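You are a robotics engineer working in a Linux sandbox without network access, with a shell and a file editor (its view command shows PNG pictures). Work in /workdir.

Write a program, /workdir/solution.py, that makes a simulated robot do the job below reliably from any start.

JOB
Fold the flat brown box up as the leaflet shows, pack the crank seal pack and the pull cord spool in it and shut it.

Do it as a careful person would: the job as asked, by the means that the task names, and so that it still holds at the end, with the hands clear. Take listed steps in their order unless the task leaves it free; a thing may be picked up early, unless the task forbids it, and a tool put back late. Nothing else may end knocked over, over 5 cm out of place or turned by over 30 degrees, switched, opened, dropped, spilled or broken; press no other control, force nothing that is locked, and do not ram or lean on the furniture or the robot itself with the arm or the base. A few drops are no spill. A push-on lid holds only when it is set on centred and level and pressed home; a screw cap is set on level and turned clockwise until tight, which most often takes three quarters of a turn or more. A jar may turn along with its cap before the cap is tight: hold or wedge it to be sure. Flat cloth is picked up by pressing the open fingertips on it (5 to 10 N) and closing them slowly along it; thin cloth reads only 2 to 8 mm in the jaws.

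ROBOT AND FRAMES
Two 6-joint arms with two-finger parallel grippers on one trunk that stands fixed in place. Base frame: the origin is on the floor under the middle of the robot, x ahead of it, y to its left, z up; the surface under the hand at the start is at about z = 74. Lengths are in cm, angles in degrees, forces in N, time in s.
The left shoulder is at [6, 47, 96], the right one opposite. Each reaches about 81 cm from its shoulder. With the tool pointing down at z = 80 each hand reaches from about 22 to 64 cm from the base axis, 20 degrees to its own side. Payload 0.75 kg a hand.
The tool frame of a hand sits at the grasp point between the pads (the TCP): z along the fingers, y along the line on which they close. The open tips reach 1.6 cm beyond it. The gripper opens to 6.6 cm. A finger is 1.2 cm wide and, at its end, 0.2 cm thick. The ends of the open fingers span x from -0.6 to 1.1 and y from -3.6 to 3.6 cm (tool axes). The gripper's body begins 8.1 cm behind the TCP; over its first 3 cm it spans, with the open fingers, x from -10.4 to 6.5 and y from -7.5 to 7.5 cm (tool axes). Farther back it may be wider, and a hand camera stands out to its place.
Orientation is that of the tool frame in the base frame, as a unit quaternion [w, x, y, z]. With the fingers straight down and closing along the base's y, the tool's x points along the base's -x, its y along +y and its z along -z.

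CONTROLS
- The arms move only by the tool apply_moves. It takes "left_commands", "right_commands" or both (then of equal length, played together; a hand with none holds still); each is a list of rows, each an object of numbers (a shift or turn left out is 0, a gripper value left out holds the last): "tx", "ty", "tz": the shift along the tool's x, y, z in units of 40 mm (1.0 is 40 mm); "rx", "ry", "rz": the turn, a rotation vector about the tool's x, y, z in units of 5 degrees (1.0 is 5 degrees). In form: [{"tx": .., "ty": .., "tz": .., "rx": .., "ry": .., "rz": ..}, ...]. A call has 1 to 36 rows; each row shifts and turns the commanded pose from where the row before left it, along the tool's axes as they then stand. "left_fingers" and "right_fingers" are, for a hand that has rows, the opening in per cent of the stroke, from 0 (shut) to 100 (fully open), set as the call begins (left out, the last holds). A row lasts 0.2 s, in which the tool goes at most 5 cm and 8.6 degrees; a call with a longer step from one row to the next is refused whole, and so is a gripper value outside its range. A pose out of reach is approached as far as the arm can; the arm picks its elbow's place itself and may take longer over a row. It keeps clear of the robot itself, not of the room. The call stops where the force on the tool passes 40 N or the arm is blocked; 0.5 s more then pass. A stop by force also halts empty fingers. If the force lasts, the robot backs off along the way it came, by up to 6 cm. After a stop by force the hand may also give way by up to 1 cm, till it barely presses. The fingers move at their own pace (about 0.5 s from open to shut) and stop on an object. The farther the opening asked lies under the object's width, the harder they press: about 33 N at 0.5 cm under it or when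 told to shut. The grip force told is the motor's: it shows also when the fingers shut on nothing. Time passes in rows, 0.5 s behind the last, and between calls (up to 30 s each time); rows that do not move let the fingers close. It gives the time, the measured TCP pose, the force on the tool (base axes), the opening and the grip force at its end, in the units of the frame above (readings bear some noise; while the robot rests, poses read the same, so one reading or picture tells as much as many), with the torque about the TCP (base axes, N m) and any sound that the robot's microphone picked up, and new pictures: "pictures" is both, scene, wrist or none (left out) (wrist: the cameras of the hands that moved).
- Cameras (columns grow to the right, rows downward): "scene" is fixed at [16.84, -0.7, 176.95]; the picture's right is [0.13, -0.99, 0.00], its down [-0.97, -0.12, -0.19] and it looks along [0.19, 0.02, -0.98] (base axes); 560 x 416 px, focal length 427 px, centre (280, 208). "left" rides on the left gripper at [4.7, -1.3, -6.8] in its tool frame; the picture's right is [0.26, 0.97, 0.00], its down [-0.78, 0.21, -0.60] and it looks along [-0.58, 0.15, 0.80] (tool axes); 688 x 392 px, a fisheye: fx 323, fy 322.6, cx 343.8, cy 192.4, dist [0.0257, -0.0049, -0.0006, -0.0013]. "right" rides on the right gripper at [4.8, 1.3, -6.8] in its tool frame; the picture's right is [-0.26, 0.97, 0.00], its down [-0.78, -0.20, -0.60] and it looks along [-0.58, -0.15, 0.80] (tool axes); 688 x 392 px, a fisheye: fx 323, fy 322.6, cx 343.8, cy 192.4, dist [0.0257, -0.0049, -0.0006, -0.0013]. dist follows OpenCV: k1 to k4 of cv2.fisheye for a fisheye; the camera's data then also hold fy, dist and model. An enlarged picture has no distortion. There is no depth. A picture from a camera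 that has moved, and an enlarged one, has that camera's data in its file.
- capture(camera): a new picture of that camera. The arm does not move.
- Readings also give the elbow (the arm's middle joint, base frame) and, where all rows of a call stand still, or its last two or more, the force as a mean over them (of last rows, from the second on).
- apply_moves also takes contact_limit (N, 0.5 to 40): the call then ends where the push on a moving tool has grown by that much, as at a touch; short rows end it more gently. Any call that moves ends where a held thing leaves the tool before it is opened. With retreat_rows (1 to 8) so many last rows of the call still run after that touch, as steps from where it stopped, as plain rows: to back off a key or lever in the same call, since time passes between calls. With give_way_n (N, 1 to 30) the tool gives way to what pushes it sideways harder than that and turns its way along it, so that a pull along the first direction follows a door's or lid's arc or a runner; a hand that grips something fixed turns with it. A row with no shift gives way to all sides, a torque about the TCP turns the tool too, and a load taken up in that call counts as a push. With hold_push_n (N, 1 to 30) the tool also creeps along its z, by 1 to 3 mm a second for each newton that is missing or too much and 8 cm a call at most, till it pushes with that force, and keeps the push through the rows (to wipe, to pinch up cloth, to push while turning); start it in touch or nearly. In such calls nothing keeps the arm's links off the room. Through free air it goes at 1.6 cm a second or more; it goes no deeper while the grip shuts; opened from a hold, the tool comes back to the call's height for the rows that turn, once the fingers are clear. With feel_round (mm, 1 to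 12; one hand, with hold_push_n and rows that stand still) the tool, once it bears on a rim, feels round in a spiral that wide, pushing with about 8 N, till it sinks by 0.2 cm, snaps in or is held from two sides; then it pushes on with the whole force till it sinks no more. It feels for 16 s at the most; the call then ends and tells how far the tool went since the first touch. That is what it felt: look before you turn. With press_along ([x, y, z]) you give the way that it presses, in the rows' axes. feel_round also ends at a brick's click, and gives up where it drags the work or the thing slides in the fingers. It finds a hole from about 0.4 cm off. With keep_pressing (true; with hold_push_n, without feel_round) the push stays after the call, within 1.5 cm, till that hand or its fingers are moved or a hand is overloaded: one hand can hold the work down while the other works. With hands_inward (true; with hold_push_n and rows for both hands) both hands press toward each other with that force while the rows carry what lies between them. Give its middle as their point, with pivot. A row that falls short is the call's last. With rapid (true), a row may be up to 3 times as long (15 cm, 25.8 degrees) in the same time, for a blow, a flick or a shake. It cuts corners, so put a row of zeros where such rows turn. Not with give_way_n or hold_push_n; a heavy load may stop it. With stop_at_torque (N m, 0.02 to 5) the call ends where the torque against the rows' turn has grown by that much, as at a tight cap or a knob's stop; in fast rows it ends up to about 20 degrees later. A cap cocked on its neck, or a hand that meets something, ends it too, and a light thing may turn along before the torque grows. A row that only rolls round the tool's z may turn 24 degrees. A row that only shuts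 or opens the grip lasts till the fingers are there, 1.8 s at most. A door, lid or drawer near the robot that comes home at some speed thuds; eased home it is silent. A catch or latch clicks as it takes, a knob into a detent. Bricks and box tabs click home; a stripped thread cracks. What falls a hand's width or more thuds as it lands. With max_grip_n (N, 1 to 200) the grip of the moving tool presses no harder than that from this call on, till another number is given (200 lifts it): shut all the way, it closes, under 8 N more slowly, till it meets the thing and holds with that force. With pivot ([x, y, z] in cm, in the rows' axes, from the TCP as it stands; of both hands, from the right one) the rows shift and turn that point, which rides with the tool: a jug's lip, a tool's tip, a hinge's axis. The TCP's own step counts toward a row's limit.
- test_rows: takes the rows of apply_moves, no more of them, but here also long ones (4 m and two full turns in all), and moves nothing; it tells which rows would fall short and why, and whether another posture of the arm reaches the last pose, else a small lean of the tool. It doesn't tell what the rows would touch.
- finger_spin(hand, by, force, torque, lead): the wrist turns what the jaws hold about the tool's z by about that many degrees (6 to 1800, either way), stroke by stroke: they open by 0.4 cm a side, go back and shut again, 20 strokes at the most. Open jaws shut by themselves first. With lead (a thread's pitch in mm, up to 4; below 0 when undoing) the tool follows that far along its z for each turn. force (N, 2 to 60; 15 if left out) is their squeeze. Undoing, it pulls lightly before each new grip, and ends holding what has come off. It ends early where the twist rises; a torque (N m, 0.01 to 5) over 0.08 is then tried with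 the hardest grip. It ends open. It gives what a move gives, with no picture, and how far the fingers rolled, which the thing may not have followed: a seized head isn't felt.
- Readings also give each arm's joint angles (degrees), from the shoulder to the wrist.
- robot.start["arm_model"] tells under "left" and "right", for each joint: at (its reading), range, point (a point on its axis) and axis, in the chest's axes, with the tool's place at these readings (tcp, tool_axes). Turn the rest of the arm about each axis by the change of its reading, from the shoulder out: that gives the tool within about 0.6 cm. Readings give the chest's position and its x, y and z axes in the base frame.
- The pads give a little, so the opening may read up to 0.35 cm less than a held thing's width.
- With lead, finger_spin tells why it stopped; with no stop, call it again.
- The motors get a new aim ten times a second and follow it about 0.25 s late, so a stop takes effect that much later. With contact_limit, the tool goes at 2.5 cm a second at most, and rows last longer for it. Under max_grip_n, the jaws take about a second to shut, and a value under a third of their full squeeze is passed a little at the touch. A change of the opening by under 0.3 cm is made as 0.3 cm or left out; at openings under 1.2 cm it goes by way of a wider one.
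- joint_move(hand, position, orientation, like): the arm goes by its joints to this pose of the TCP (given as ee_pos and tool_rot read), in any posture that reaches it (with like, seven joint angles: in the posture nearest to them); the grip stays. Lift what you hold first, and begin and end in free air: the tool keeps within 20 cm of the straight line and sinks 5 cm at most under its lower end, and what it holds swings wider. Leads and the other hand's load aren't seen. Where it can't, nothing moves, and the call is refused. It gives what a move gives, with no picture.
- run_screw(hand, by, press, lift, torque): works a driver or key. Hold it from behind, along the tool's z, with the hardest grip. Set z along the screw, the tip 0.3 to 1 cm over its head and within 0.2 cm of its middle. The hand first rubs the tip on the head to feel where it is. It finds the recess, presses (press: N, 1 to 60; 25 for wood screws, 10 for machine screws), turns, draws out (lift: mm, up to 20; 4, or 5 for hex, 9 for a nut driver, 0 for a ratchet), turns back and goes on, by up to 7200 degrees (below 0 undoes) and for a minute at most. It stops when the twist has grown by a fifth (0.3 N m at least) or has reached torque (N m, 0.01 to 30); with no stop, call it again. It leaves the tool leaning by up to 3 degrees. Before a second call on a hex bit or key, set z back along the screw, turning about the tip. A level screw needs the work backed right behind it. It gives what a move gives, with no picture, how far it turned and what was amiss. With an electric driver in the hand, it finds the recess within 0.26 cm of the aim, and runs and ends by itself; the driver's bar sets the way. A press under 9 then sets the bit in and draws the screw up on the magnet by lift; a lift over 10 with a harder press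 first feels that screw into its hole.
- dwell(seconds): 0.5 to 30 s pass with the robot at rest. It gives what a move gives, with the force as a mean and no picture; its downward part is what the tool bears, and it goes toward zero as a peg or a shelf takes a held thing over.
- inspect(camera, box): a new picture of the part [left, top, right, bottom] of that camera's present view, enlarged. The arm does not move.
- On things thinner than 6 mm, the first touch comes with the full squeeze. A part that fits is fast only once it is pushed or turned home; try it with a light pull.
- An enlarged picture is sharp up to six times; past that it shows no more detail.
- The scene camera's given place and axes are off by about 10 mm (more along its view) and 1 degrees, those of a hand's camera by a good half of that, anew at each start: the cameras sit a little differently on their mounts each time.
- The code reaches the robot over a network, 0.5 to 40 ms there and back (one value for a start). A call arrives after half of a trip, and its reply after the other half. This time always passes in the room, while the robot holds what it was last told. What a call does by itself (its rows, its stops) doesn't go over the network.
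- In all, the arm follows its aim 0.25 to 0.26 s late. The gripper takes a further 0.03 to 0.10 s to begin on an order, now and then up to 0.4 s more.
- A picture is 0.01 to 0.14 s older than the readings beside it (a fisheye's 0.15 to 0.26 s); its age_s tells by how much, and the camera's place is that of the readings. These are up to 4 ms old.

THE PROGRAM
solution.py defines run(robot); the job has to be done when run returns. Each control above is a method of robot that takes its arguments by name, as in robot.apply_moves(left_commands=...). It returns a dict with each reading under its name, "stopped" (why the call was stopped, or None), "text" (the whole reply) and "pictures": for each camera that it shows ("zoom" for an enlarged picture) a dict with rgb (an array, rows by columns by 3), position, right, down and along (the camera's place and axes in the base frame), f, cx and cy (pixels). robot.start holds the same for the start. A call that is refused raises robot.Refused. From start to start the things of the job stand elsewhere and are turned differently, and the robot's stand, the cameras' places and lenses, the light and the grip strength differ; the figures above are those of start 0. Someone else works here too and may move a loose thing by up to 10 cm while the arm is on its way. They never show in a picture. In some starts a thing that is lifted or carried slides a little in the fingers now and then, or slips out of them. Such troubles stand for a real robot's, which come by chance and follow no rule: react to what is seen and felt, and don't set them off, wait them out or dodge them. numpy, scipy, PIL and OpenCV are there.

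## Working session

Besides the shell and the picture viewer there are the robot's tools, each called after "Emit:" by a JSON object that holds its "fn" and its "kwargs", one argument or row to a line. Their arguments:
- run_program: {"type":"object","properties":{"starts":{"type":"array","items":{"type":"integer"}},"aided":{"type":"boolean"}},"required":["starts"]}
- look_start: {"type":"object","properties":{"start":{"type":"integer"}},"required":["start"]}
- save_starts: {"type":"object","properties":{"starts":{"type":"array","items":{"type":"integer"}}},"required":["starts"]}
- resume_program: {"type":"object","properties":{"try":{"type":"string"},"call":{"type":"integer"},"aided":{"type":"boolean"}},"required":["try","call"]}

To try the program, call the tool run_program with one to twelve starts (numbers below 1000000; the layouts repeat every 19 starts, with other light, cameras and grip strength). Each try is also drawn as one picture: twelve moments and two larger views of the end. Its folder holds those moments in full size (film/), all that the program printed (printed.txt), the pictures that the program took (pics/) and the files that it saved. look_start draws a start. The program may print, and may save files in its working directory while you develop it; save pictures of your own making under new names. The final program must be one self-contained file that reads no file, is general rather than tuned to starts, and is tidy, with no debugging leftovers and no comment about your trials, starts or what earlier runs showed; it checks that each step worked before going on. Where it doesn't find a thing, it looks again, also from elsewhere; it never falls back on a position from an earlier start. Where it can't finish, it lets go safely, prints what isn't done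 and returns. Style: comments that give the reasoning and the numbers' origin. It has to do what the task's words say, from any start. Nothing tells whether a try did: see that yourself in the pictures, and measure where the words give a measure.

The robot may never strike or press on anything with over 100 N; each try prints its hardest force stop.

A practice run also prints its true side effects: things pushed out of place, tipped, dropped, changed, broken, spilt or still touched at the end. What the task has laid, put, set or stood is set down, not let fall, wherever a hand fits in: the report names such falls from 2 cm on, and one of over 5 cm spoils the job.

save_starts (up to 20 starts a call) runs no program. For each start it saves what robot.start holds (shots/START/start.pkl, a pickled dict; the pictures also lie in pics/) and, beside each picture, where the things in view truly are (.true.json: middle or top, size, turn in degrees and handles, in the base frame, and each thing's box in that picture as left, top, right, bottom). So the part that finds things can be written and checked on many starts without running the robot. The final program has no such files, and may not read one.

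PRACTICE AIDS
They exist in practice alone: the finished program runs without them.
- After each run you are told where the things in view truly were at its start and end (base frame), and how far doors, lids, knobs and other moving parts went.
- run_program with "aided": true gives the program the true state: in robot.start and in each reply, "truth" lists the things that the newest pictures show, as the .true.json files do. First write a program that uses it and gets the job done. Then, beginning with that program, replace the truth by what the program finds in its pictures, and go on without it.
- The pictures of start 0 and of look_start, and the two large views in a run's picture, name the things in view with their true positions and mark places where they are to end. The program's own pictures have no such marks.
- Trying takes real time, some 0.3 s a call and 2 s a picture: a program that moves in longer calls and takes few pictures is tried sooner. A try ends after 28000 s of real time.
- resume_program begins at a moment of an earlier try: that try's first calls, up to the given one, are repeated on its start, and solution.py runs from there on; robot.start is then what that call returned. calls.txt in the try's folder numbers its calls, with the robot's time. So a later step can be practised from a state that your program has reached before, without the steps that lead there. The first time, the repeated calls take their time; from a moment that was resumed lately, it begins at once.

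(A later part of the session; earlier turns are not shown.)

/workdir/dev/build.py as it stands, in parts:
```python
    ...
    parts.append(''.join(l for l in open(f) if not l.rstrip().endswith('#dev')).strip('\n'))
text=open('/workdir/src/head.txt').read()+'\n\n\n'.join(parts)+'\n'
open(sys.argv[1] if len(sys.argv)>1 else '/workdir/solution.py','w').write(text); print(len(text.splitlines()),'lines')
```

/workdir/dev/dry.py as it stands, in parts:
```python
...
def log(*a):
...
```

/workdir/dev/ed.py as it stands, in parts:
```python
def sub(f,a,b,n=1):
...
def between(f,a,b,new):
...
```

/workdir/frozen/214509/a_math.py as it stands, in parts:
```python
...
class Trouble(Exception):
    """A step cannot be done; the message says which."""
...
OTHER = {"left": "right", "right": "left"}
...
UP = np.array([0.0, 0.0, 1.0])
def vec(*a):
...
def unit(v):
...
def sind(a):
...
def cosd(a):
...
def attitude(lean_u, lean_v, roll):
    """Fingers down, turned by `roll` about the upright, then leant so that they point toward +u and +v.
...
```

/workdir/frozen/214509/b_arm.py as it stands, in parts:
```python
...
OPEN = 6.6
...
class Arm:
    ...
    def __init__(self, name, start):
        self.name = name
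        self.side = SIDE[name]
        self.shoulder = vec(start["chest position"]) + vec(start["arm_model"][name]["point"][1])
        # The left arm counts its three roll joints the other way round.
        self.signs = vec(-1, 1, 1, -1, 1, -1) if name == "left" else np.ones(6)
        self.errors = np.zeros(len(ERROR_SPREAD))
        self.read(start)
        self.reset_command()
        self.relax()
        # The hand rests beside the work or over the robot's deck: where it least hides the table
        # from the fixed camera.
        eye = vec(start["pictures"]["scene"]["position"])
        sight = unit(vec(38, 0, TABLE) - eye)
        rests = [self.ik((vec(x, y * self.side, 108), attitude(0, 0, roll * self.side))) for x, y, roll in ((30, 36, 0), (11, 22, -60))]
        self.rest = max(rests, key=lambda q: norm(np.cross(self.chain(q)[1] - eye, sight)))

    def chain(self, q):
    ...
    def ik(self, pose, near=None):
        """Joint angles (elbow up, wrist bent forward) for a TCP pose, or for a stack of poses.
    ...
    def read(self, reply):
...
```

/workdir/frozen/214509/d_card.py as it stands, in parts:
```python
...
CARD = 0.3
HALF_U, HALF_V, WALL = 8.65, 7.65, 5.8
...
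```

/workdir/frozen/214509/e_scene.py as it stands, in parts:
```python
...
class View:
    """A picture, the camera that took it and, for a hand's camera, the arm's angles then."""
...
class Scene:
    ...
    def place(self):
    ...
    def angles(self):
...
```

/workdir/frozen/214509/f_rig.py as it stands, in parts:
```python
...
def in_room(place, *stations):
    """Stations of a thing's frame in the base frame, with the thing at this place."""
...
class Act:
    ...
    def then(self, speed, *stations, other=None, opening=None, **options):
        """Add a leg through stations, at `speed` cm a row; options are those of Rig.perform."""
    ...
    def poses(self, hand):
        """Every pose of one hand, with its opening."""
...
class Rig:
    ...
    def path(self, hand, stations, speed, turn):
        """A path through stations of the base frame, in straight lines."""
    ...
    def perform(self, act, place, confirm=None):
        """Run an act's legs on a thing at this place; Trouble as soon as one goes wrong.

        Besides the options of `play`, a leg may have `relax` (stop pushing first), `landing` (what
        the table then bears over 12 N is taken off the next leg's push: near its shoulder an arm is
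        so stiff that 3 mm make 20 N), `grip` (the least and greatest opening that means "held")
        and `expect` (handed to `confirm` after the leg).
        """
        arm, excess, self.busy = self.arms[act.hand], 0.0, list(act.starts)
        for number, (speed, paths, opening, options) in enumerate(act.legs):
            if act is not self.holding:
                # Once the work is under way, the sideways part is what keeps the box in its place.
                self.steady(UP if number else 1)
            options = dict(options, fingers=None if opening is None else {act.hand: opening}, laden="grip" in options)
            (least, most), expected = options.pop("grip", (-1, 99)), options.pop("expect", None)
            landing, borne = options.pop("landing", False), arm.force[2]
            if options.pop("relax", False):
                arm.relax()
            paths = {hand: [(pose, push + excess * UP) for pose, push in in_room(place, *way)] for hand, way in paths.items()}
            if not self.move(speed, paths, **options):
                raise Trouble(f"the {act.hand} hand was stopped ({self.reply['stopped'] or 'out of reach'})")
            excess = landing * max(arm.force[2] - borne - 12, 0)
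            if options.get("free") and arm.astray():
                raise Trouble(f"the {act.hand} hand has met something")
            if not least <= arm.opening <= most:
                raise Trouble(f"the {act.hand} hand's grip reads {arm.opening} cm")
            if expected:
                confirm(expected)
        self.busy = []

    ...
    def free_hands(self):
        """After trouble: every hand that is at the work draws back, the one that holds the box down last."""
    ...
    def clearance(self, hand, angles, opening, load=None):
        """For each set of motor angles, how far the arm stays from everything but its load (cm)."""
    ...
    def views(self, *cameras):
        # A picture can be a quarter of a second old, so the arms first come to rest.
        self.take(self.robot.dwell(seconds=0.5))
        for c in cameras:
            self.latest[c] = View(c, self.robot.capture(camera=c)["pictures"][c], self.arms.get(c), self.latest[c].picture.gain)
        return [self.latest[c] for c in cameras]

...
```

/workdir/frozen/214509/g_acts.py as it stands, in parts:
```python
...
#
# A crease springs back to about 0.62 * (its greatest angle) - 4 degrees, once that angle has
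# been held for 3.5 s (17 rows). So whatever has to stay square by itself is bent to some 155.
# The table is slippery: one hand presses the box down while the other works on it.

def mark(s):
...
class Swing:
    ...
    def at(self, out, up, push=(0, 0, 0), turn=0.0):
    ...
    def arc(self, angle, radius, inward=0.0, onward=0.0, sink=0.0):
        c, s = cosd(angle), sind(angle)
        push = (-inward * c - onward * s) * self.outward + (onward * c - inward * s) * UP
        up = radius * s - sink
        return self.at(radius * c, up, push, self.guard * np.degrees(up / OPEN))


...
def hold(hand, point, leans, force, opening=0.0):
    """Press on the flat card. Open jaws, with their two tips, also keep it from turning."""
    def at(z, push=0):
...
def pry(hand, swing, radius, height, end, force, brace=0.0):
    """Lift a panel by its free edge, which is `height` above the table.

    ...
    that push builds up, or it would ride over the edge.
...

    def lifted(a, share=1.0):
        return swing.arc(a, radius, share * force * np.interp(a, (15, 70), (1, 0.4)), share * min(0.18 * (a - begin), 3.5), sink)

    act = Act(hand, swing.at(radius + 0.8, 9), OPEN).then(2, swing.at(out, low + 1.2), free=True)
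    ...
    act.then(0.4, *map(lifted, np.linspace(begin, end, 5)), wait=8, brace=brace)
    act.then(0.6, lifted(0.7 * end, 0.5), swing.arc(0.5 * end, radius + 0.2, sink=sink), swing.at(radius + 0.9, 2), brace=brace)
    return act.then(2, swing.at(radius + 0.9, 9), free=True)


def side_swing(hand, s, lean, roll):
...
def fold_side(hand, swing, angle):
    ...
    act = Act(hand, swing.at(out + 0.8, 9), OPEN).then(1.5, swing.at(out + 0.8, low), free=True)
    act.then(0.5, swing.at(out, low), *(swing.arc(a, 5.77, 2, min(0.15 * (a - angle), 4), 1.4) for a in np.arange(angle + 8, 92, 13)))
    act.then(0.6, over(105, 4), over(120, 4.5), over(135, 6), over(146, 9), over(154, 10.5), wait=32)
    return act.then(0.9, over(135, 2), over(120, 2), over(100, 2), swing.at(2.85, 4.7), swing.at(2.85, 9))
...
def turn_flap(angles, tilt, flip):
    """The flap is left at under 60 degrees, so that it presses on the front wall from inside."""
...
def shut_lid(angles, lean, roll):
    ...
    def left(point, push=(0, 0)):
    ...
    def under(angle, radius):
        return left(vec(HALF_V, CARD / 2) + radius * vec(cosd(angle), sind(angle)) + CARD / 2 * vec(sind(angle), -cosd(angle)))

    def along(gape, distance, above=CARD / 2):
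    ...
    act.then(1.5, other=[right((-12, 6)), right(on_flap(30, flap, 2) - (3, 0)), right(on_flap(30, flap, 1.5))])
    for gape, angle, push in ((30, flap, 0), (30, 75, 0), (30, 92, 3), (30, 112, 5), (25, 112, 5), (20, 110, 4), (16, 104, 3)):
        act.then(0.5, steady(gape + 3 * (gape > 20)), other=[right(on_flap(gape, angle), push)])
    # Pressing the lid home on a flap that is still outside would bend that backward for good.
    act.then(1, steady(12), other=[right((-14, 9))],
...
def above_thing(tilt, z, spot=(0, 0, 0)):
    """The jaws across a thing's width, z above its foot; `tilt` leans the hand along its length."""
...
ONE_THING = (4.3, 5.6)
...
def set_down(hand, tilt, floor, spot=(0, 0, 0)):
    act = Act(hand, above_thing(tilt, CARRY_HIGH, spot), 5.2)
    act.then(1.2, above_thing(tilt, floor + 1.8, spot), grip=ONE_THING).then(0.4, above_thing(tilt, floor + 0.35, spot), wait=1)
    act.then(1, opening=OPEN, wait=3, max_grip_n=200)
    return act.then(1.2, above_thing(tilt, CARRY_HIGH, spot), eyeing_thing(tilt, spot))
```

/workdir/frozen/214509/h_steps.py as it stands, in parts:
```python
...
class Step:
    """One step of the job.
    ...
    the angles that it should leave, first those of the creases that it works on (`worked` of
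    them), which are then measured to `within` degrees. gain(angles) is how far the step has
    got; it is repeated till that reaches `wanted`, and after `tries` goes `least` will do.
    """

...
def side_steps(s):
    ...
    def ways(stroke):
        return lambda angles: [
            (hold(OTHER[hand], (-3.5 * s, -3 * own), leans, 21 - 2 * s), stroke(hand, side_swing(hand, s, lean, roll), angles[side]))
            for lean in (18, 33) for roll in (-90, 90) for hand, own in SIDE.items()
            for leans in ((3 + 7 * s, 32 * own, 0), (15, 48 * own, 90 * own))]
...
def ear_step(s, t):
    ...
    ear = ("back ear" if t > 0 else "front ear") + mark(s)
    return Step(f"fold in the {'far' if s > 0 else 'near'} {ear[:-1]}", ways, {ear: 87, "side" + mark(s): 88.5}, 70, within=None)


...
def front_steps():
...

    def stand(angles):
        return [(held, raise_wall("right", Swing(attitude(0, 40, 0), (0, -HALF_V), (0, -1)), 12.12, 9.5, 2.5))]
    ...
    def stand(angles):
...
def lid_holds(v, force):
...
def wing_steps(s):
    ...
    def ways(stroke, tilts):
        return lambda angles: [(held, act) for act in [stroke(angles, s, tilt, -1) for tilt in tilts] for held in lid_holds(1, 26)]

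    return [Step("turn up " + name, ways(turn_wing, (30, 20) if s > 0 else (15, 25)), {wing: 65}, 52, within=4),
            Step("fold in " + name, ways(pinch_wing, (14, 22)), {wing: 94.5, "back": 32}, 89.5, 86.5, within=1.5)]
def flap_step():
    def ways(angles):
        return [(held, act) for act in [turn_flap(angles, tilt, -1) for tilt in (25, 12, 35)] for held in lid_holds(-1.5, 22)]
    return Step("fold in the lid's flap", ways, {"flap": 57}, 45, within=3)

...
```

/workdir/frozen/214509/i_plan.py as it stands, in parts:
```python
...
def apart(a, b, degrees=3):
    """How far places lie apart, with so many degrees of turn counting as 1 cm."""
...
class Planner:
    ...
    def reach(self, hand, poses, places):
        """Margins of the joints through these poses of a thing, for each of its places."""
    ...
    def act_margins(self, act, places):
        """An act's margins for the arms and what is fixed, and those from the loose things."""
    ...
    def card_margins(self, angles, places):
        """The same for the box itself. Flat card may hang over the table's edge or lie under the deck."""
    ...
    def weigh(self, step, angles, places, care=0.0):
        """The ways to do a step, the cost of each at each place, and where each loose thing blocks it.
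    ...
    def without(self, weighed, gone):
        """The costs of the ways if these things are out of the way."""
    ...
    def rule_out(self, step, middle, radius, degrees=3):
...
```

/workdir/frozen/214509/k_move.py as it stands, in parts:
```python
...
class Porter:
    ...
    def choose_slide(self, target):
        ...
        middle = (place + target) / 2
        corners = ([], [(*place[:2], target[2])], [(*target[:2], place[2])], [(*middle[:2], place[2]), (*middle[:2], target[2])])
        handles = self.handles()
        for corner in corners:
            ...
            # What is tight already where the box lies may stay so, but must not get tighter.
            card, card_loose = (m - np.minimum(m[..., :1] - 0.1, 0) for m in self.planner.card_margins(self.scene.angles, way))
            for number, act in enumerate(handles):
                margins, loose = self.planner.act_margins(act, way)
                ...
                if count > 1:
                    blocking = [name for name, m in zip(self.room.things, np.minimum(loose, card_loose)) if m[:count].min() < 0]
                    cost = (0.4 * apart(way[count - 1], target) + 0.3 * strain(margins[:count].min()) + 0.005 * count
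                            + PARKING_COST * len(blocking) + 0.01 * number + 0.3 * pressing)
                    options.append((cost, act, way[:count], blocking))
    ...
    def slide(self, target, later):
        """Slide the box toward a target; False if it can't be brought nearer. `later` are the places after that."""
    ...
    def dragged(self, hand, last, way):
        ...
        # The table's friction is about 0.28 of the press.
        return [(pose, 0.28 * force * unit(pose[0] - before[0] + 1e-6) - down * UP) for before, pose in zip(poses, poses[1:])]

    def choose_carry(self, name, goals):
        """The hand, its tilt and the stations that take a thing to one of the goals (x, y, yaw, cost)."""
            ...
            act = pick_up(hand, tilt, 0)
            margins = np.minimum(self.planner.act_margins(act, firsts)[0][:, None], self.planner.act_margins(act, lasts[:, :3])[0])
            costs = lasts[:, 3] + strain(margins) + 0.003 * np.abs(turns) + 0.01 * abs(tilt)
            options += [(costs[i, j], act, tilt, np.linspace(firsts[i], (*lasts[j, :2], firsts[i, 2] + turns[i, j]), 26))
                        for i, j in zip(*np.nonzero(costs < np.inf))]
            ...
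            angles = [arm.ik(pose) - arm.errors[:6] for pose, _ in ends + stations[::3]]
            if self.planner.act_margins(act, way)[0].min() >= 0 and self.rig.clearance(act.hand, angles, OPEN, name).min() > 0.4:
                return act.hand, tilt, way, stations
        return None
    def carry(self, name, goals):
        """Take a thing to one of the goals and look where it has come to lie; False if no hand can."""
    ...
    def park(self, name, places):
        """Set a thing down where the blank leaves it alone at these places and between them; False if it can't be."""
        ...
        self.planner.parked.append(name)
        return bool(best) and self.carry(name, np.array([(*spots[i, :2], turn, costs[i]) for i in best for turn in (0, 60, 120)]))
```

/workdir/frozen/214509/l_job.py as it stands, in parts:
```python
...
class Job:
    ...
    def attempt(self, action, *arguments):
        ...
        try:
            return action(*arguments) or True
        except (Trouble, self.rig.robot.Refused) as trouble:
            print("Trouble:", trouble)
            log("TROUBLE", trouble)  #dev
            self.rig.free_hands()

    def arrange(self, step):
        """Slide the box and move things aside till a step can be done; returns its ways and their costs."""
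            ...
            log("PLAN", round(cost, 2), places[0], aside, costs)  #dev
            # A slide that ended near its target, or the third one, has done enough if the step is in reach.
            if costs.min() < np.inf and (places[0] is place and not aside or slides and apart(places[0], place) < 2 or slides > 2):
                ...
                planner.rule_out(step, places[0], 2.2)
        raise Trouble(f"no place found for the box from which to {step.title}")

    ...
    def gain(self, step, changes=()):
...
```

```bash
cd /workdir; cat src/a_math.py | sed -n 1,60p; python3 dev/build.py /tmp/final.py; echo; grep -n '#\|"""' /tmp/final.py | awk -F: '$1>60 && $1<1000' | cut -c1-170 | grep -v "^[0-9]*:# ---" | sed -n 1,400p | grep -i "trial\|start [0-9]\|run \|tested\|earlier\|found by\|tried\|todo\|debug"; awk 'length>130' /tmp/final.py | wc -l; awk 'length>120' /tmp/final.py | wc -l; python3 -m pyflakes /tmp/final.py 2>&1 | head; grep -n "log(\|trace(\|dev_\|checkpoint\|open(" /tmp/final.py
```

```text
import contextlib
import copy
import functools
import itertools
import re
import time  #dev

import cv2
import numpy as np
from scipy.ndimage import map_coordinates
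from scipy.spatial.distance import cdist
from scipy.spatial.transform import Rotation


class Trouble(Exception):
    """A step cannot be done; the message says which."""


# ---------------------------------------------------------------- geometry

HANDS = ("left", "right")
OTHER = {"left": "right", "right": "left"}
SIDE = {"left": 1, "right": -1}
TABLE = 74.0
UP = np.array([0.0, 0.0, 1.0])


def vec(*a):
    return np.array(a if len(a) > 1 else a[0], float)


def norm(v):
    return float(np.linalg.norm(v))


def unit(v):
    return vec(v) / norm(v)


def sind(a):
    return np.sin(np.radians(a))


def cosd(a):
    return np.cos(np.radians(a))


def atan2d(y, x):
    return np.degrees(np.arctan2(y, x))


def rot(v):
    """Matrix of a rotation vector given in degrees."""
    return Rotation.from_rotvec(np.radians(v)).as_matrix()


def rotvec(R):
    return np.degrees(Rotation.from_matrix(R).as_rotvec())


2628 lines

7
34
python3.13: No module named pyflakes
476:            v = np.log(self.sample(self.light, line) + 20)
```

```bash
cd /workdir; cat > dev/lint.py <<'E'
import ast,re,sys,collections
src=open(sys.argv[1]).read(); t=ast.parse(src)
words=collections.Counter(re.findall(r'[A-Za-z_]\w*',re.sub(r'#.*','',src)))
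for n in ast.walk(t):
    if isinstance(n,(ast.FunctionDef,ast.ClassDef)) and words[n.name]<2 and not n.name.startswith('__') and n.name!='run': print('unused def',n.name,n.lineno)
    if isinstance(n,ast.FunctionDef):
        used={x.id for x in ast.walk(n) if isinstance(x,ast.Name) and isinstance(x.ctx,ast.Load)}
        for a in n.args.args:
            if a.arg not in used and a.arg!='self': print('unused arg',n.name,a.arg,n.lineno)
        for x in ast.walk(n):
            if isinstance(x,ast.Name) and isinstance(x.ctx,ast.Store) and x.id not in used and x.id!='_': print('unused var',n.name,x.id,x.lineno)
    if isinstance(n,ast.Attribute) and isinstance(n.ctx,ast.Store) and words[n.attr]<2: print('unused attr',n.attr,n.lineno)
for n in t.body:
    if isinstance(n,ast.Assign):
        for x in ast.walk(n):
            if isinstance(x,ast.Name) and isinstance(x.ctx,ast.Store) and words[x.id]<2: print('unused const',x.id)
    if isinstance(n,(ast.Import,ast.ImportFrom)):
        for a in n.names:
            if words[a.asname or a.name]<2: print('unused import',a.name)
for i,l in enumerate(src.split('\n')):
    if len(l)>125: print(i+1,len(l),l.strip()[:70])
E
python3 dev/lint.py /tmp/final.py; cat src/d_card.py src/e_find.py
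```

```text
unused arg stand angles 1879
unused arg stand angles 1898
unused const WALL
206 136 rests = [self.ik((vec(x, y * self.side, 108), attitude(0, 0, roll * se
1311 126 paths = {hand: [(pose, push + excess * UP) for pose, push in in_room(p
1468 128 self.latest[c] = View(c, self.robot.capture(camera=c)["pictures"][c], 
1540 129 return swing.arc(a, radius, share * force * np.interp(a, (15, 70), (1,
1546 128 act.then(0.6, lifted(0.7 * end, 0.5), swing.arc(0.5 * end, radius + 0.
1574 134 act.then(0.5, swing.at(out, low), *(swing.arc(a, 5.77, 2, min(0.15 * (
1741 127 return left(vec(HALF_V, CARD / 2) + radius * vec(cosd(angle), sind(ang
1765 127 for gape, angle, push in ((30, flap, 0), (30, 75, 0), (30, 92, 3), (30
1812 128 act.then(1.2, above_thing(tilt, floor + 1.8, spot), grip=ONE_THING).th
1841 133 (hold(OTHER[hand], (-3.5 * s, -3 * own), leans, 21 - 2 * s), stroke(ha
1860 129 return Step(f"fold in the {'far' if s > 0 else 'near'} {ear[:-1]}", wa
1914 131 return lambda angles: [(held, act) for act in [stroke(angles, s, tilt,
1922 126 return [(held, act) for act in [turn_flap(angles, tilt, -1) for tilt i
2330 129 corners = ([], [(*place[:2], target[2])], [(*target[:2], place[2])], [
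2335 127 card, card_loose = (m - np.minimum(m[..., :1] - 0.1, 0) for m in self.
2342 128 blocking = [name for name, m in zip(self.room.things, np.minimum(loose
2381 126 return [(pose, 0.28 * force * unit(pose[0] - before[0] + 1e-6) - down 
2392 131 margins = np.minimum(self.planner.act_margins(act, firsts)[0][:, None]
2404 129 if self.planner.act_margins(act, way)[0].min() >= 0 and self.rig.clear
2475 130 return bool(best) and self.carry(name, np.array([(*spots[i, :2], turn,
2517 131 if costs.min() < np.inf and (places[0] is place and not aside or slide
2523 141 elif (apart(places[0], place) > 0.8 and planner.without(planner.weigh(
from c_cam import *  #dev


# ---------------------------------------------------------------- the box

# The box frame has its origin on the table under the middle of the bottom panel, with v along
# the blank toward the lid and u across it. Outlines (cm) are measured on the flat blank.
CARD = 0.3
HALF_U, HALF_V, WALL = 8.65, 7.65, 5.8
LID_HALF, LID_LENGTH = 8.2, 14.31


def both_halves(half):
    return half + [(-u, v) for u, v in reversed(half)]


def make_panels():
    """name: (parent, point on its crease, crease axis for folding up, outline)."""
    to_front, to_back = (-1, 0, 0), (1, 0, 0)
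    panels = {
        "bottom": (None, (0, 0), to_back, both_halves([(8.65, -7.65), (8.65, 7.65)])),
        "front": ("bottom", (0, -7.65), to_front, both_halves([(8.8, -13.47), (8.8, -7.65)])),
        "top": ("front", (0, -13.47), to_front, both_halves([(8.33, -14.15), (8.36, -13.47)])),
        "inner": ("top", (0, -14.15), to_front, both_halves(
            [(3.0, -19.77), (3.25, -20.07), (6.3, -20.07), (6.52, -19.77), (8.05, -19.77), (8.33, -14.15)])),
        "back": ("bottom", (0, 7.65), to_back, both_halves([(8.63, 7.65), (8.63, 13.44)])),
        "lid": ("back", (0, 13.44), to_back, both_halves([(8.2, 13.44), (8.2, 27.75)])),
        "flap": ("lid", (0, 27.75), to_back, both_halves([(7.7, 27.75), (6.5, 32.67)])),
    }
    side = [(8.65, -7.36), (14.42, -7.36), (14.42, 7.36), (8.65, 7.36)]
    ear = [(8.97, 7.32), (14.22, 7.32), (14.22, 11.31), (13.2, 13.31), (8.97, 13.31)]
    wing = [(8.2, 14.15), (9.15, 14.35), (10.0, 14.9), (11.1, 16.03), (12.12, 17.6), (13.12, 19.57),
            (13.12, 25.1), (8.2, 27.07)]
    for s, mark in ((1, "+"), (-1, "-")):
        def flip(outline, t=1):
            return [(s * u, t * v) for u, v in outline][::s * t]
        panels["side" + mark] = ("bottom", (s * 8.65, 0), (0, -s, 0), flip(side))
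        panels["front ear" + mark] = ("side" + mark, (0, -7.32), to_front, flip(ear, -1))
        panels["back ear" + mark] = ("side" + mark, (0, 7.32), to_back, flip(ear))
        panels["wing" + mark] = ("lid", (s * 8.2, 0), (0, -s, 0), flip(wing))
    return panels


PANELS = make_panels()
CREASES = list(PANELS)[1:]
SLOTS = [[(s * 4.765 + a * 1.835, -6.98 + b * 0.24) for a, b in ((-1, -1), (-1, 1), (1, 1), (1, -1))]
         for s in (1, -1)]


def fold(angles):
    """Pose of each panel in the box frame; a panel's flat (u, v, height over mid-card) is its own frame."""
    poses = {"bottom": (vec(0, 0, CARD / 2), np.eye(3))}
    for name in CREASES:
        parent, (u, v), axis, _ = PANELS[name]
        R = rot_x(axis[0] * angles[name]) if axis[0] else rot_y(axis[1] * angles[name])
        poses[name] = compose(poses[parent], (vec(u, v, 0) - R @ vec(u, v, 0), R))
    return poses


def on_panel(angles, name, u, v, height=0.0):
    p, R = fold(angles)[name]
    return p + R @ vec(u, v, height)


def edge_samples():
    """Points along every panel's outline and the slots: panel number, place, direction."""
    rows = []
    for i, (name, panel) in enumerate(PANELS.items()):
        for outline in [panel[3]] + (SLOTS if name == "bottom" else []):
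            for a, b in zip(vec(outline), np.roll(vec(outline), -1, 0)):
                length = norm(b - a)
                if length > 0.9:
                    for t in np.linspace(0.25, length - 0.25, max(2, int(length / 0.6))):
                        rows.append(np.r_[i, a + (b - a) * t / length, 0, (b - a) / length, 0])
    rows = np.array(rows)
    return rows[:, 0].astype(int), rows[:, 1:4], rows[:, 4:7]


EDGE_PANEL, EDGE_POINT, EDGE_ALONG = edge_samples()


def stacked(angles):
    poses = list(fold(angles).values())
    return np.array([p for p, _ in poses]), np.array([R for _, R in poses])


def inside(outline, points):
    a = vec(outline)
    b = np.roll(a, -1, 0)
    x, y = points[:, :1], points[:, 1:2]
    crosses = (a[:, 1] > y) != (b[:, 1] > y)
    at = a[:, 0] + (y - a[:, 1]) * (b[:, 0] - a[:, 0]) / (b[:, 1] - a[:, 1] + 1e-12)
    return (crosses & (x < at)).sum(1) % 2 == 1


def card_hits(angles, eye, points):
    """For rays from the eye through the points: how far along (1 = at the point) each panel is met."""
    hits = np.full((len(points), len(PANELS)), np.inf)
    for i, ((name, (p, R)), panel) in enumerate(zip(fold(angles).items(), PANELS.values())):
        o, d = (eye - p) @ R, (points - eye) @ R
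        t = -o[2] / np.where(np.abs(d[:, 2]) < 1e-9, 1e-9, d[:, 2])
        at = o[:2] + t[:, None] * d[:, :2]
        met = (t > 0) & inside(panel[3], at)
        if name == "bottom":
            met &= ~(inside(SLOTS[0], at) | inside(SLOTS[1], at))
        hits[met, i] = t[met]
    return hits


def silhouette(picture, pose, angles):
    """The box's outline as a camera should see it (pose: the camera in the box frame).

    Returns its points (panel number, place on it), their pixels and their normals.
    """
    shifts, turns = stacked(angles)
    R = turns[EDGE_PANEL]
    along = np.einsum("nij,nj->ni", R, EDGE_ALONG)
    face = R[:, :, 2]
    outward = np.cross(along, face)
    middle = shifts[EDGE_PANEL] + np.einsum("nij,nj->ni", R, EDGE_POINT)
    # Of the card's two faces, the one whose edge lies farther out makes the outline.
    beyond = np.cross(along, middle - pose[0])
    beyond *= np.sign((beyond * outward).sum(1))[:, None] / np.linalg.norm(beyond, axis=1)[:, None]
    height = np.sign((beyond * face).sum(1)) * CARD / 2
    points = middle + height[:, None] * face
    x, n = picture.across(points, along, beyond, pose)
    rows, columns = picture.light.shape
    shows = (np.isinf(card_hits(angles, pose[0], points + 0.2 * beyond)).all(1)
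             & ((points - pose[0]) @ pose[1][:, 2] > 1)
             & (x > 3).all(1) & (x < (columns - 4, rows - 4)).all(1))
    local = EDGE_POINT + height[:, None] * (0, 0, 1)
    return EDGE_PANEL[shows], local[shows], x[shows], n[shows]


def match_silhouette(picture, pose, angles, reach):
    """Those points of the outline that show against the table, with the pixels where they do."""
    panel, local, x, n = silhouette(picture, pose, angles)
    good, seen = picture.card_edges(x, n, reach)
    return panel[good], local[good], seen[good], n[good]


def subdivided(outline, step):
    a = vec(outline)
    return np.vstack([np.linspace(p, q, int(norm(q - p) / step) + 1, endpoint=False)
                      for p, q in zip(a, np.roll(a, -1, 0))])


def flat_points(points):
    return np.c_[points, np.zeros(len(points))]


# Outlines in short pieces, since a fisheye bends them; and points all over each panel.
RIMS = [flat_points(subdivided(panel[3], 3)) for panel in PANELS.values()]
RIM_ENDS = np.cumsum([len(rim) for rim in RIMS])[:-1]
SPOTS = grid(np.arange(-12.5, 13, 2.5), np.arange(-18.5, 33, 2.5))
COVERS = [np.vstack([rim, flat_points(SPOTS[inside(panel[3], SPOTS)])]) for rim, panel in zip(RIMS, PANELS.values())]
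PANEL_PLANES = {name: outline_planes(panel[3]) for name, panel in PANELS.items()}


def folded(point_sets, angles):
    return [p + points @ R.T for points, (p, R) in zip(point_sets, fold(angles).values())]


def panel_middle(angles, name):
    return on_panel(angles, name, *np.mean(PANELS[name][3], 0))


def card_gaps(points, angles):
    """Distance of points (box frame) from each panel's card."""
    gaps = {}
    for name, (p, R) in fold(angles).items():
        local = (points - p) @ R
        gaps[name] = np.hypot(np.maximum(outside_by(PANEL_PLANES[name], local), 0),
                              np.maximum(np.abs(local[:, 2]) - CARD / 2, 0))
    return gaps
from e_scene import *  #dev


# ---------------------------------------------------------------- finding things

# Seen from above, the table is mapped in cells of half a centimetre over this stretch.
CELL = 0.5
MAP_X, MAP_Y = np.arange(0, 90, CELL), np.arange(-70, 80, CELL)
# The leaflet is a board 42 x 32.8 that stands on its long edge and leans back by 36 degrees.
LEAFLET_SIZE, LEAFLET_AXES = vec(42, 32.8), axes((-cosd(36), 0, sind(36)), (sind(36), 0, cosd(36)))
PACK, SPOOL = "crank seal pack", "pull cord spool"
# The pack is a 10 x 5 x 1.8 carton, the spool a disc 5.2 across and 2 high.
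CORNERS = {PACK: grid((-5, 0, 5), (-2.5, 2.5), (0, 1.8)),
           SPOOL: np.array([(2.6 * cosd(a), 2.6 * sind(a), z) for a in range(0, 360, 15) for z in (0, 2)])}


def from_above(shots, value, height=0.0):
    """value(picture) laid out on the table's map, summed over shots (picture, camera pose)."""
    points = grid(MAP_X, MAP_Y, [TABLE + height])
    total = np.zeros(len(points), np.float32)
    for picture, pose in shots:
        rays = points - pose[0]
        # Grazing rays meet the table too far from where they are thought to.
        usable = (rays @ pose[1][:, 2] > 1) & (-rays[:, 2] > 0.3 * np.linalg.norm(rays, axis=1))
        total += usable * picture.sample(np.float32(value(picture)), picture.project(points, pose), 0)
    return total.reshape(len(MAP_X), len(MAP_Y))


def map_points(mask):
    i, j = np.nonzero(mask)
    return np.c_[MAP_X[i], MAP_Y[j]]


def disc(size):
    return cv2.getStructuringElement(cv2.MORPH_ELLIPSE, (size, size))


def find_table(shots):
    """The convex outline of all the blue that was seen, leaving out specks under 2.5 cm."""
    blue = cv2.morphologyEx(np.uint8(from_above(shots, lambda p: p.table) > 0.5), cv2.MORPH_OPEN, disc(5))
    if blue.sum() * CELL ** 2 < 500:
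        return None
    return outline_planes(cv2.approxPolyDP(cv2.convexHull(np.float32(map_points(blue))), 0.7, True)[:, 0])


def find_blank(shots):
    """Where the flat blank's shape fits best (x, y, yaw), or None if it fits nowhere."""
    half = int(38 / CELL)
    seen = np.clip(from_above(shots, lambda p: 1.0 * p.card - p.table, CARD), -1, 1)
    seen = cv2.copyMakeBorder(seen, half, half, half, half, cv2.BORDER_CONSTANT, value=0)
    best = (0.3, None)
    for yaw in range(-180, 180, 3):
        shape = np.zeros((2 * half + 1,) * 2, np.uint8)
        for panel in PANELS.values():
            outline = vec(panel[3]) @ rot_z(yaw)[:2, :2].T / CELL + half
            cv2.fillPoly(shape, [np.int32(np.round(outline[:, ::-1] * 16))], 1, shift=4)
        # Card just inside the outline and table just outside it count alike, so that a plain
        # brown floor or wall scores nothing; a perfect match scores 1.
        outer, inner = cv2.dilate(shape, disc(13)) - shape, shape - 0.8 * cv2.erode(shape, disc(13))
        pattern = np.float32(inner / inner.sum() - outer / outer.sum()) / 2
        _, score, _, (j, i) = cv2.minMaxLoc(cv2.matchTemplate(seen, pattern, cv2.TM_CCORR))
        if score > best[0]:
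            best = (score, vec(MAP_X[i], MAP_Y[j], yaw))
    return best[1]


def find_leaflet(shots):
    """The middle of the leaflet's lower edge and its turn, from its white margin; None if unseen."""
    def rim(grow):
        corners = vec((-1, -1), (1, -1), (1, 1), (-1, 1)) * (LEAFLET_SIZE / 2 + grow) + (0, LEAFLET_SIZE[1] / 2)
        along = np.linspace(corners, np.roll(corners, -1, 0), 14, endpoint=False).reshape(-1, 2)
        return flat_points(along) @ LEAFLET_AXES.T

    def score(places, band):
        total = 0
        for (picture, pose), white in zip(shots, whites):
            def seen(points):
                pixels = picture.project(placed(places, points), pose)
                return picture.sample(white, pixels, 0).mean(1)
            total = total + seen(rim(-band)) - seen(rim(band))
        return total / len(shots)

    whites = [cv2.GaussianBlur(np.float32(p.white - 0.5 * p.table), (0, 0), 1.5) for p, _ in shots]
    places = grid(np.arange(30, 82, 3), np.arange(-45, 66, 3), np.arange(-60, 61, 10))
    place = places[score(places, 2.5).argmax()]
    for band in (2.5, 0.8):
        place = climb(lambda x: score(x[None], band)[0], place, (band, band, 2 * band))
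    return place if score(place[None], 0.8)[0] > 0.1 else None


def find_thing(name, shots, table, floor=0.0, last=None):
    """Where the pack or the spool lies (x, y, yaw) and what share of it shows; None if unseen.

    `last` is where it was: where part of it is hidden, it is taken to be as near there as can be.
    """
    def own(picture):
        """The thing's colour, leaving out what lies beyond the table: wood is orange too."""
        mask = (picture.deep_blue if name == PACK else picture.orange).copy()
        mask[mask] = outside_by(table, picture.on_plane(np.argwhere(mask)[:, ::-1], TABLE, dict(shots)[picture])) < -1.5
        return mask

    top = CORNERS[name][:, 2].max()
    seen = cv2.morphologyEx(np.uint8(from_above(shots, own, floor + top) > 0.5), cv2.MORPH_CLOSE, disc(5))
    count, labels, stats, _ = cv2.connectedComponentsWithStats(seen)
    # The pack's print is white and its top shines. Of the spool only the top flange is taken,
    # since the cord below it has the colour of card.
    colours = [own(p) | (name == PACK) & (p.light > 380) & (p.warmth < 0.08) for p, _ in shots]
    values = [np.where(c, 1.0, -1.0 * (p.table | p.card)) for c, (p, _) in zip(colours, shots)]
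    corners = CORNERS[name][(CORNERS[name][:, 2] == top) | (name == PACK)] + (0, 0, floor)

    def cover(place):
        """For each shot, the mean value over the thing's outline, and that outline's area."""
        found = []
        for (picture, pose), image in zip(shots, values):
            pixels = picture.project(placed(place[None], corners)[0], pose)
            mask = np.zeros(image.shape, np.uint8)
            cv2.fillConvexPoly(mask, cv2.convexHull(np.int32(np.round(pixels.clip(-1e4, 1e4) * 16))), 1, shift=4)
            area = max(cv2.contourArea(cv2.convexHull(np.float32(pixels))), 20)
            found.append((image[mask > 0].sum() / area, min(area, 3000)))
        return np.array(found).T

    def score(place):
        shares, areas = cover(place)
        turn = 0 if last is None else (place[2] - last[2] + 90) % 180 - 90
        away = 0 if last is None else min(norm(np.r_[place[:2] - last[:2], (name == PACK) * turn / 10]), 3)
        return shares @ areas / areas.sum() - 0.02 * away

    seeds = [] if last is None else [last]
    for label in 1 + np.argsort(-stats[1:, cv2.CC_STAT_AREA])[:2]:
        if stats[label, cv2.CC_STAT_AREA] * CELL ** 2 > 5:
            blob = map_points(labels == label)
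            longest = np.linalg.eigh(np.cov(blob.T))[1][:, 1]
            seeds.append((*blob.mean(0), atan2d(longest[1], longest[0])))
    if count < 2 or not seeds:
        return None
    place = max((climb(score, seed, (0.8, 0.8, 8 * (name == PACK)), 4) for seed in seeds), key=score)
    return place, cover(place)[0].max()
```

```bash
cd /workdir; python3 - <<'E'
import sys; sys.path.insert(0,'dev')
from ed import *
open('src/head.txt','w').write('''"""Fold the flat box as its leaflet shows, pack the seal pack and the spool, and shut the lid.

The box is kept as a model of hinged panels that is fitted to the pictures before and after every
step. The same fit measures how far the hands truly lie from where they are read. A planner slides
the box to where the arms reach the next steps; one hand then holds it down while the other folds.
Lengths are in cm, angles in degrees, forces in N.
"""
''')
sub('d_card.py','HALF_U, HALF_V, WALL = 8.65, 7.65, 5.8','HALF_U, HALF_V = 8.65, 7.65')
sub('b_arm.py','''        rests = [self.ik((vec(x, y * self.side, 108), attitude(0, 0, roll * self.side))) for x, y, roll in ((30, 36, 0), (11, 22, -60))]
''','''        rests = [self.ik((vec(x, y * self.side, 108), attitude(0, 0, roll * self.side)))
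                 for x, y, roll in ((30, 36, 0), (11, 22, -60))]
''')
sub('f_rig.py','''            paths = {hand: [(pose, push + excess * UP) for pose, push in in_room(place, *way)] for hand, way in paths.items()}
''','''            paths = {hand: [(pose, push + excess * UP) for pose, push in in_room(place, *way)]
                     for hand, way in paths.items()}
''')
sub('f_rig.py','''            self.latest[c] = View(c, self.robot.capture(camera=c)["pictures"][c], self.arms.get(c), self.latest[c].picture.gain)
''','''            shot = self.robot.capture(camera=c)["pictures"][c]
            self.latest[c] = View(c, shot, self.arms.get(c), self.latest[c].picture.gain)
''')
sub('f_rig.py','Besides the options of `play`, a leg','Besides the options of `move`, a leg')
sub('g_acts.py','''        return swing.arc(a, radius, share * force * np.interp(a, (15, 70), (1, 0.4)), share * min(0.18 * (a - begin), 3.5), sink)
''','''        inward, onward = force * np.interp(a, (15, 70), (1, 0.4)), min(0.18 * (a - begin), 3.5)
        return swing.arc(a, radius, share * inward, share * onward, sink)
''')
sub('g_acts.py','''    act.then(0.6, lifted(0.7 * end, 0.5), swing.arc(0.5 * end, radius + 0.2, sink=sink), swing.at(radius + 0.9, 2), brace=brace)
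''','''    act.then(0.6, lifted(0.7 * end, 0.5), swing.arc(0.5 * end, radius + 0.2, sink=sink), swing.at(radius + 0.9, 2),
             brace=brace)
''')
sub('g_acts.py','''    act.then(0.5, swing.at(out, low), *(swing.arc(a, 5.77, 2, min(0.15 * (a - angle), 4), 1.4) for a in np.arange(angle + 8, 92, 13)))
''','''    act.then(0.5, swing.at(out, low),
             *(swing.arc(a, 5.77, 2, min(0.15 * (a - angle), 4), 1.4) for a in np.arange(angle + 8, 92, 13)))
''')
sub('g_acts.py','''        return left(vec(HALF_V, CARD / 2) + radius * vec(cosd(angle), sind(angle)) + CARD / 2 * vec(sind(angle), -cosd(angle)))
''','''        c, s = cosd(angle), sind(angle)
        return left(vec(HALF_V, CARD / 2) + radius * vec(c, s) + CARD / 2 * vec(s, -c))
''')
sub('g_acts.py','''    for gape, angle, push in ((30, flap, 0), (30, 75, 0), (30, 92, 3), (30, 112, 5), (25, 112, 5), (20, 110, 4), (16, 104, 3)):
''','''    for gape, angle, push in ((30, flap, 0), (30, 75, 0), (30, 92, 3), (30, 112, 5),
                              (25, 112, 5), (20, 110, 4), (16, 104, 3)):
''')
sub('g_acts.py','''    act.then(1.2, above_thing(tilt, floor + 1.8, spot), grip=ONE_THING).then(0.4, above_thing(tilt, floor + 0.35, spot), wait=1)
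''','''    act.then(1.2, above_thing(tilt, floor + 1.8, spot), grip=ONE_THING)
    act.then(0.4, above_thing(tilt, floor + 0.35, spot), wait=1)
''')
sub('g_acts.py','''# A crease springs back to about 0.62 * (its greatest angle) - 4 degrees, once that angle has
# been held for 3.5 s (17 rows). So whatever has to stay square by itself is bent to some 155.
''','''# A crease springs back to about 0.62 * (its greatest angle) - 4 degrees, if that angle has been
# held for 3.5 s (17 rows) or more. So whatever has to stay square by itself is bent to some 155.
''')
sub('h_steps.py','''            (hold(OTHER[hand], (-3.5 * s, -3 * own), leans, 21 - 2 * s), stroke(hand, side_swing(hand, s, lean, roll), angles[side]))
''','''            (hold(OTHER[hand], (-3.5 * s, -3 * own), leans, 21 - 2 * s),
             stroke(hand, side_swing(hand, s, lean, roll), angles[side]))
''')
sub('h_steps.py','''    return Step(f"fold in the {'far' if s > 0 else 'near'} {ear[:-1]}", ways, {ear: 87, "side" + mark(s): 88.5}, 70, within=None)
''','''    name = f"fold in the {'far' if s > 0 else 'near'} {ear[:-1]}"
    return Step(name, ways, {ear: 87, "side" + mark(s): 88.5}, 70, within=None)
''')
sub('h_steps.py','''        return lambda angles: [(held, act) for act in [stroke(angles, s, tilt, -1) for tilt in tilts] for held in lid_holds(1, 26)]
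''','''        return lambda angles: [(held, act) for act in [stroke(angles, s, tilt, -1) for tilt in tilts]
                               for held in lid_holds(1, 26)]
''')
sub('h_steps.py','''        return [(held, act) for act in [turn_flap(angles, tilt, -1) for tilt in (25, 12, 35)] for held in lid_holds(-1.5, 22)]
''','''        acts = [turn_flap(angles, tilt, -1) for tilt in (25, 12, 35)]
        return [(held, act) for act in acts for held in lid_holds(-1.5, 22)]
''')
sub('h_steps.py','    def stand(angles):','    def stand(_):',0)
sub('h_steps.py','''    them), which are then measured to `within` degrees. gain(angles) is how far the step has
    got; it is repeated till that reaches `wanted`, and after `tries` goes `least` will do.
''','''    them), which are then measured to `within` degrees; with None there, grip and sound tell more
    than the cameras can. gain(angles) is how far the step has got; it is repeated till that
    reaches `wanted`, and after `tries` goes `least` will do.
''')
sub('k_move.py','''        corners = ([], [(*place[:2], target[2])], [(*target[:2], place[2])], [(*middle[:2], place[2]), (*middle[:2], target[2])])
''','''        corners = ([], [(*place[:2], target[2])], [(*target[:2], place[2])],
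                   [(*middle[:2], place[2]), (*middle[:2], target[2])])
''')
sub('k_move.py','''            card, card_loose = (m - np.minimum(m[..., :1] - 0.1, 0) for m in self.planner.card_margins(self.scene.angles, way))
''','''            card, card_loose = (m - np.minimum(m[..., :1] - 0.1, 0)
                                for m in self.planner.card_margins(self.scene.angles, way))
''')
sub('k_move.py','''                    blocking = [name for name, m in zip(self.room.things, np.minimum(loose, card_loose)) if m[:count].min() < 0]
''','''                    blocking = [name for name, m in zip(self.room.things, np.minimum(loose, card_loose))
                                if m[:count].min() < 0]
''')
sub('k_move.py','''        return [(pose, 0.28 * force * unit(pose[0] - before[0] + 1e-6) - down * UP) for before, pose in zip(poses, poses[1:])]
''','''        return [(pose, 0.28 * force * unit(pose[0] - before[0] + 1e-6) - down * UP)
                for before, pose in zip(poses, poses[1:])]
''')
sub('k_move.py','''            margins = np.minimum(self.planner.act_margins(act, firsts)[0][:, None], self.planner.act_margins(act, lasts[:, :3])[0])
''','''            margins = np.minimum(self.planner.act_margins(act, firsts)[0][:, None],
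                                 self.planner.act_margins(act, lasts[:, :3])[0])
''')
sub('k_move.py','''            if self.planner.act_margins(act, way)[0].min() >= 0 and self.rig.clearance(act.hand, angles, OPEN, name).min() > 0.4:
''','''            if (self.planner.act_margins(act, way)[0].min() >= 0
                    and self.rig.clearance(act.hand, angles, OPEN, name).min() > 0.4):
''')
sub('k_move.py','''        return bool(best) and self.carry(name, np.array([(*spots[i, :2], turn, costs[i]) for i in best for turn in (0, 60, 120)]))
''','''        goals = [(*spots[i, :2], turn, costs[i]) for i in best for turn in (0, 60, 120)]
        return bool(goals) and self.carry(name, np.array(goals))
''')
between('l_job.py','            # A slide that ended near its target','        raise Trouble(f"no place found','''            target = places[0]
            # A slide that ended near its target, or the third one, has done enough if the step is in reach.
            settled = (target is place and not aside) or (slides > 0 and apart(target, place) < 2) or slides > 2
            if settled and costs.min() < np.inf:
                return weighed[0], costs
            if cost == np.inf:
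                break
            if aside:
                self.porter.park(aside[0], places)
                continue
            there = planner.without(planner.weigh(step, angles, target[None]), [step.name])
            if apart(target, place) > 0.8 and there.min() < np.inf and self.porter.slide(target, places):
                slides += 1
            else:
                planner.rule_out(step, target, 2.2)
''')
E
python3 dev/build.py /tmp/final.py; python3 dev/lint.py /tmp/final.py; cat src/c_cam.py src/e_scene.py | grep -n '#\|"""' | cut -c1-150
```

```text
2658 lines
unused arg stand _ 1897
unused arg stand _ 1916
1:from b_arm import *  #dev
4:# ---------------------------------------------------------------- pictures
6:# The blue table top under neutral light. Every picture is balanced so that the table has this
7:# colour, which takes out the cameras' own brightness and colour cast.
12:    """A picture with its lens model, sorted by colour; `gain` is what balanced the camera's last one."""
21:        # If the bluest eighth of the picture is all one blue, that is the table. No camera's
22:        # colour cast comes to 30 per cent.
30:        # Red over green, as a share of green over blue: at most 0.7 on card, in any shade, and
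31:        # at least 1 on the spool, even where that shines.
41:        # About +0.16 on brown card, -0.1 on the table, near 0 on grey, white and black.
58:        """Where the rays through these pixels meet the level plane at height z."""
75:        """Pixels of edge points, and the edges' unit normals in the picture."""
83:        """Search along the normals for the best-scoring step; place it by the fall of `value`.
87:        """
100:        """Steps from card (inside) to table (outside)."""
108:        """Steps from a black finger (inside) to anything lighter."""
117:    """Normal equations of pixel residuals, with those far beyond `scale` played down.
120:    """
126:    """Points on the three straight edges by which the hand's camera sees each fingertip.
131:    """
142:    """The camera's error on its mount, from the open fingers in its picture.
145:    """
161:from d_card import *  #dev
164:# ---------------------------------------------------------------- what is known
172:# What the error model leaves unexplained in a single picture (cm, degrees): play in the joints.
174:# Edges are sought within so many pixels, pass by pass; wider while the arms' errors aren't known.
184:    """A picture, the camera that took it and, for a hand's camera, the arm's angles then."""
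199:        """How far away the card in this picture is, for the most part."""
206:        """The card that a pixel covers at half size, cm2."""
210:        """The box's silhouette in the picture at half size."""
219:    """A Kalman filter over the errors of arms and cameras, the box's place and its creases."""
226:        self.locked = set()    # creases that the front wall's tabs hold fast
246:        """Forget what was known of a crease: it has been moved to about this angle."""
257:        """These creases may have moved by about this much."""
262:        """The box may have slid and turned by about this much (from `place`, if given)."""
273:        # The finger's measured shape is itself good to about 0.3 mm and 0.2 degrees.
281:        """One picture's normal equations on the state, with its own slack eliminated."""
303:        """Fit the outline to the pictures, seeking its edges within fewer and fewer pixels.
306:        """
310:        # Close by, the same error is so many more pixels.
320:                # A panel that hardly shows would swing far out for the sake of a pixel at its crease.
328:        """A first guess of the state: the one whose silhouette covers most card and least table.
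332:        """
337:            # A standard deviation away from what is expected costs as much as 1 cm2 of card.
363:        """Table seen inside the silhouette and card seen round it, in cm2, in the worst of the pictures."""
```

```bash
cd /workdir; python3 - <<'E'
import sys; sys.path.insert(0,'dev')
from ed import *
sub('l_job.py','''        try:
            return action(*arguments) or True
        except (Trouble, self.rig.robot.Refused) as trouble:
            print("Trouble:", trouble)
            log("TROUBLE", trouble)  #dev
            self.rig.free_hands()
''','''        mishaps = Trouble, self.rig.robot.Refused
        try:
            return action(*arguments) or True
        except mishaps as trouble:
            print("Trouble:", trouble)
            log("TROUBLE", trouble)  #dev
            with contextlib.suppress(*mishaps):
                self.rig.free_hands()
''')
E
python3 dev/build.py; cp solution.py /tmp/final_068.py; cp -r src /tmp/src_068; python3 -c "import ast;ast.parse(open('solution.py').read())"; sed -n 1,30p dev/dry.py | cut -c1-160; timeout 500 python3 dev/dry.py 1 5 2>&1 | tail -5
```

```text
2660 lines
"""dry run: perfect arms, no pictures.  dry.py [-v] [-p seed] layouts..."""
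import sys,builtins,os,pickle,traceback
sys.path[:0]=['/workdir/src','/workdir/dev']
import dev,lay,l_job
from l_job import *
L=pickle.load(open('/workdir/dev/layouts0.pkl','rb'))
L[14]['table']=outline_planes(vec((18,-40),(75,-40),(75,60),(18,60)))
args=sys.argv[1:]; V='-v' in args; args=[a for a in args if a!='-v']
class RB:
    class Refused(Exception): pass
    def __init__(s,i): s.start=lay.start(i); s.n=0; s.t=0; s.k={}
    def apply_moves(s,**k):
        s.n+=1; s.k=k; s.t+=.5+.2*len(k.get('left_commands') or k['right_commands']); return {'time_s':s.t,'text':'','stopped':None}
def take(self,reply):
    self.reply=reply
    for h,a in self.arms.items():
        a.q=a.goal.copy(); a.read_pose=a.fk(a.q)
        if h+'_fingers' in self.robot.k: a.opening=self.robot.k[h+'_fingers']*.066
Rig.take=take; Arm.learn_lag=lambda *a:None
real=Rig.perform
def perform(self,act,place,confirm=None):
    a=copy.copy(act); a.legs=[(s,p,o,{k:v for k,v in op.items() if k!='grip'}) for s,p,o,op in act.legs]; real(self,a,place,lambda e:None)
    if any(op.get('max_grip_n')==13 for *_,op in act.legs): self.clicks+=2
Rig.perform=perform
def views(self,*c): self.robot.t+=.5; self.robot.pics+=len(c); return list(c)
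RB.pics=0; Rig.views=views
def recognise(self,views,r=None):
    self.scene.cov=np.diag(np.minimum(np.diag(self.scene.cov),.01 if len(views)<2 or not '-m' in FL else 4)); return True
Eyes.recognise=recognise; Eyes.spot=lambda self,name,views: self.room.things[name]
FL=[a for a in args if a=='-m']; args=[a for a in args if a!='-m']
  SLIDE [ 38.   6. -30.] -> [35.   8.  -7.5] [35.   8.  -7.5] 13 [('left', array([-9.,  2.,  6.]))] []
  CARRY crank seal pack right -15 [ 42.9 -27.1 329. ] [ 32.87   8.68 262.5 ]
  SLIDE [35.   8.  -7.5] -> [35.   0.  -7.5] [35.   0.  -7.5] 13 [('left', array([-9.,  2.,  6.]))] []
  CARRY pull cord spool right 0 [ 41.2 -16.9   0. ] [38.89 -0.31 -7.5 ]
   left 0 calls 364 t 676 pics 118 cpu 30
```

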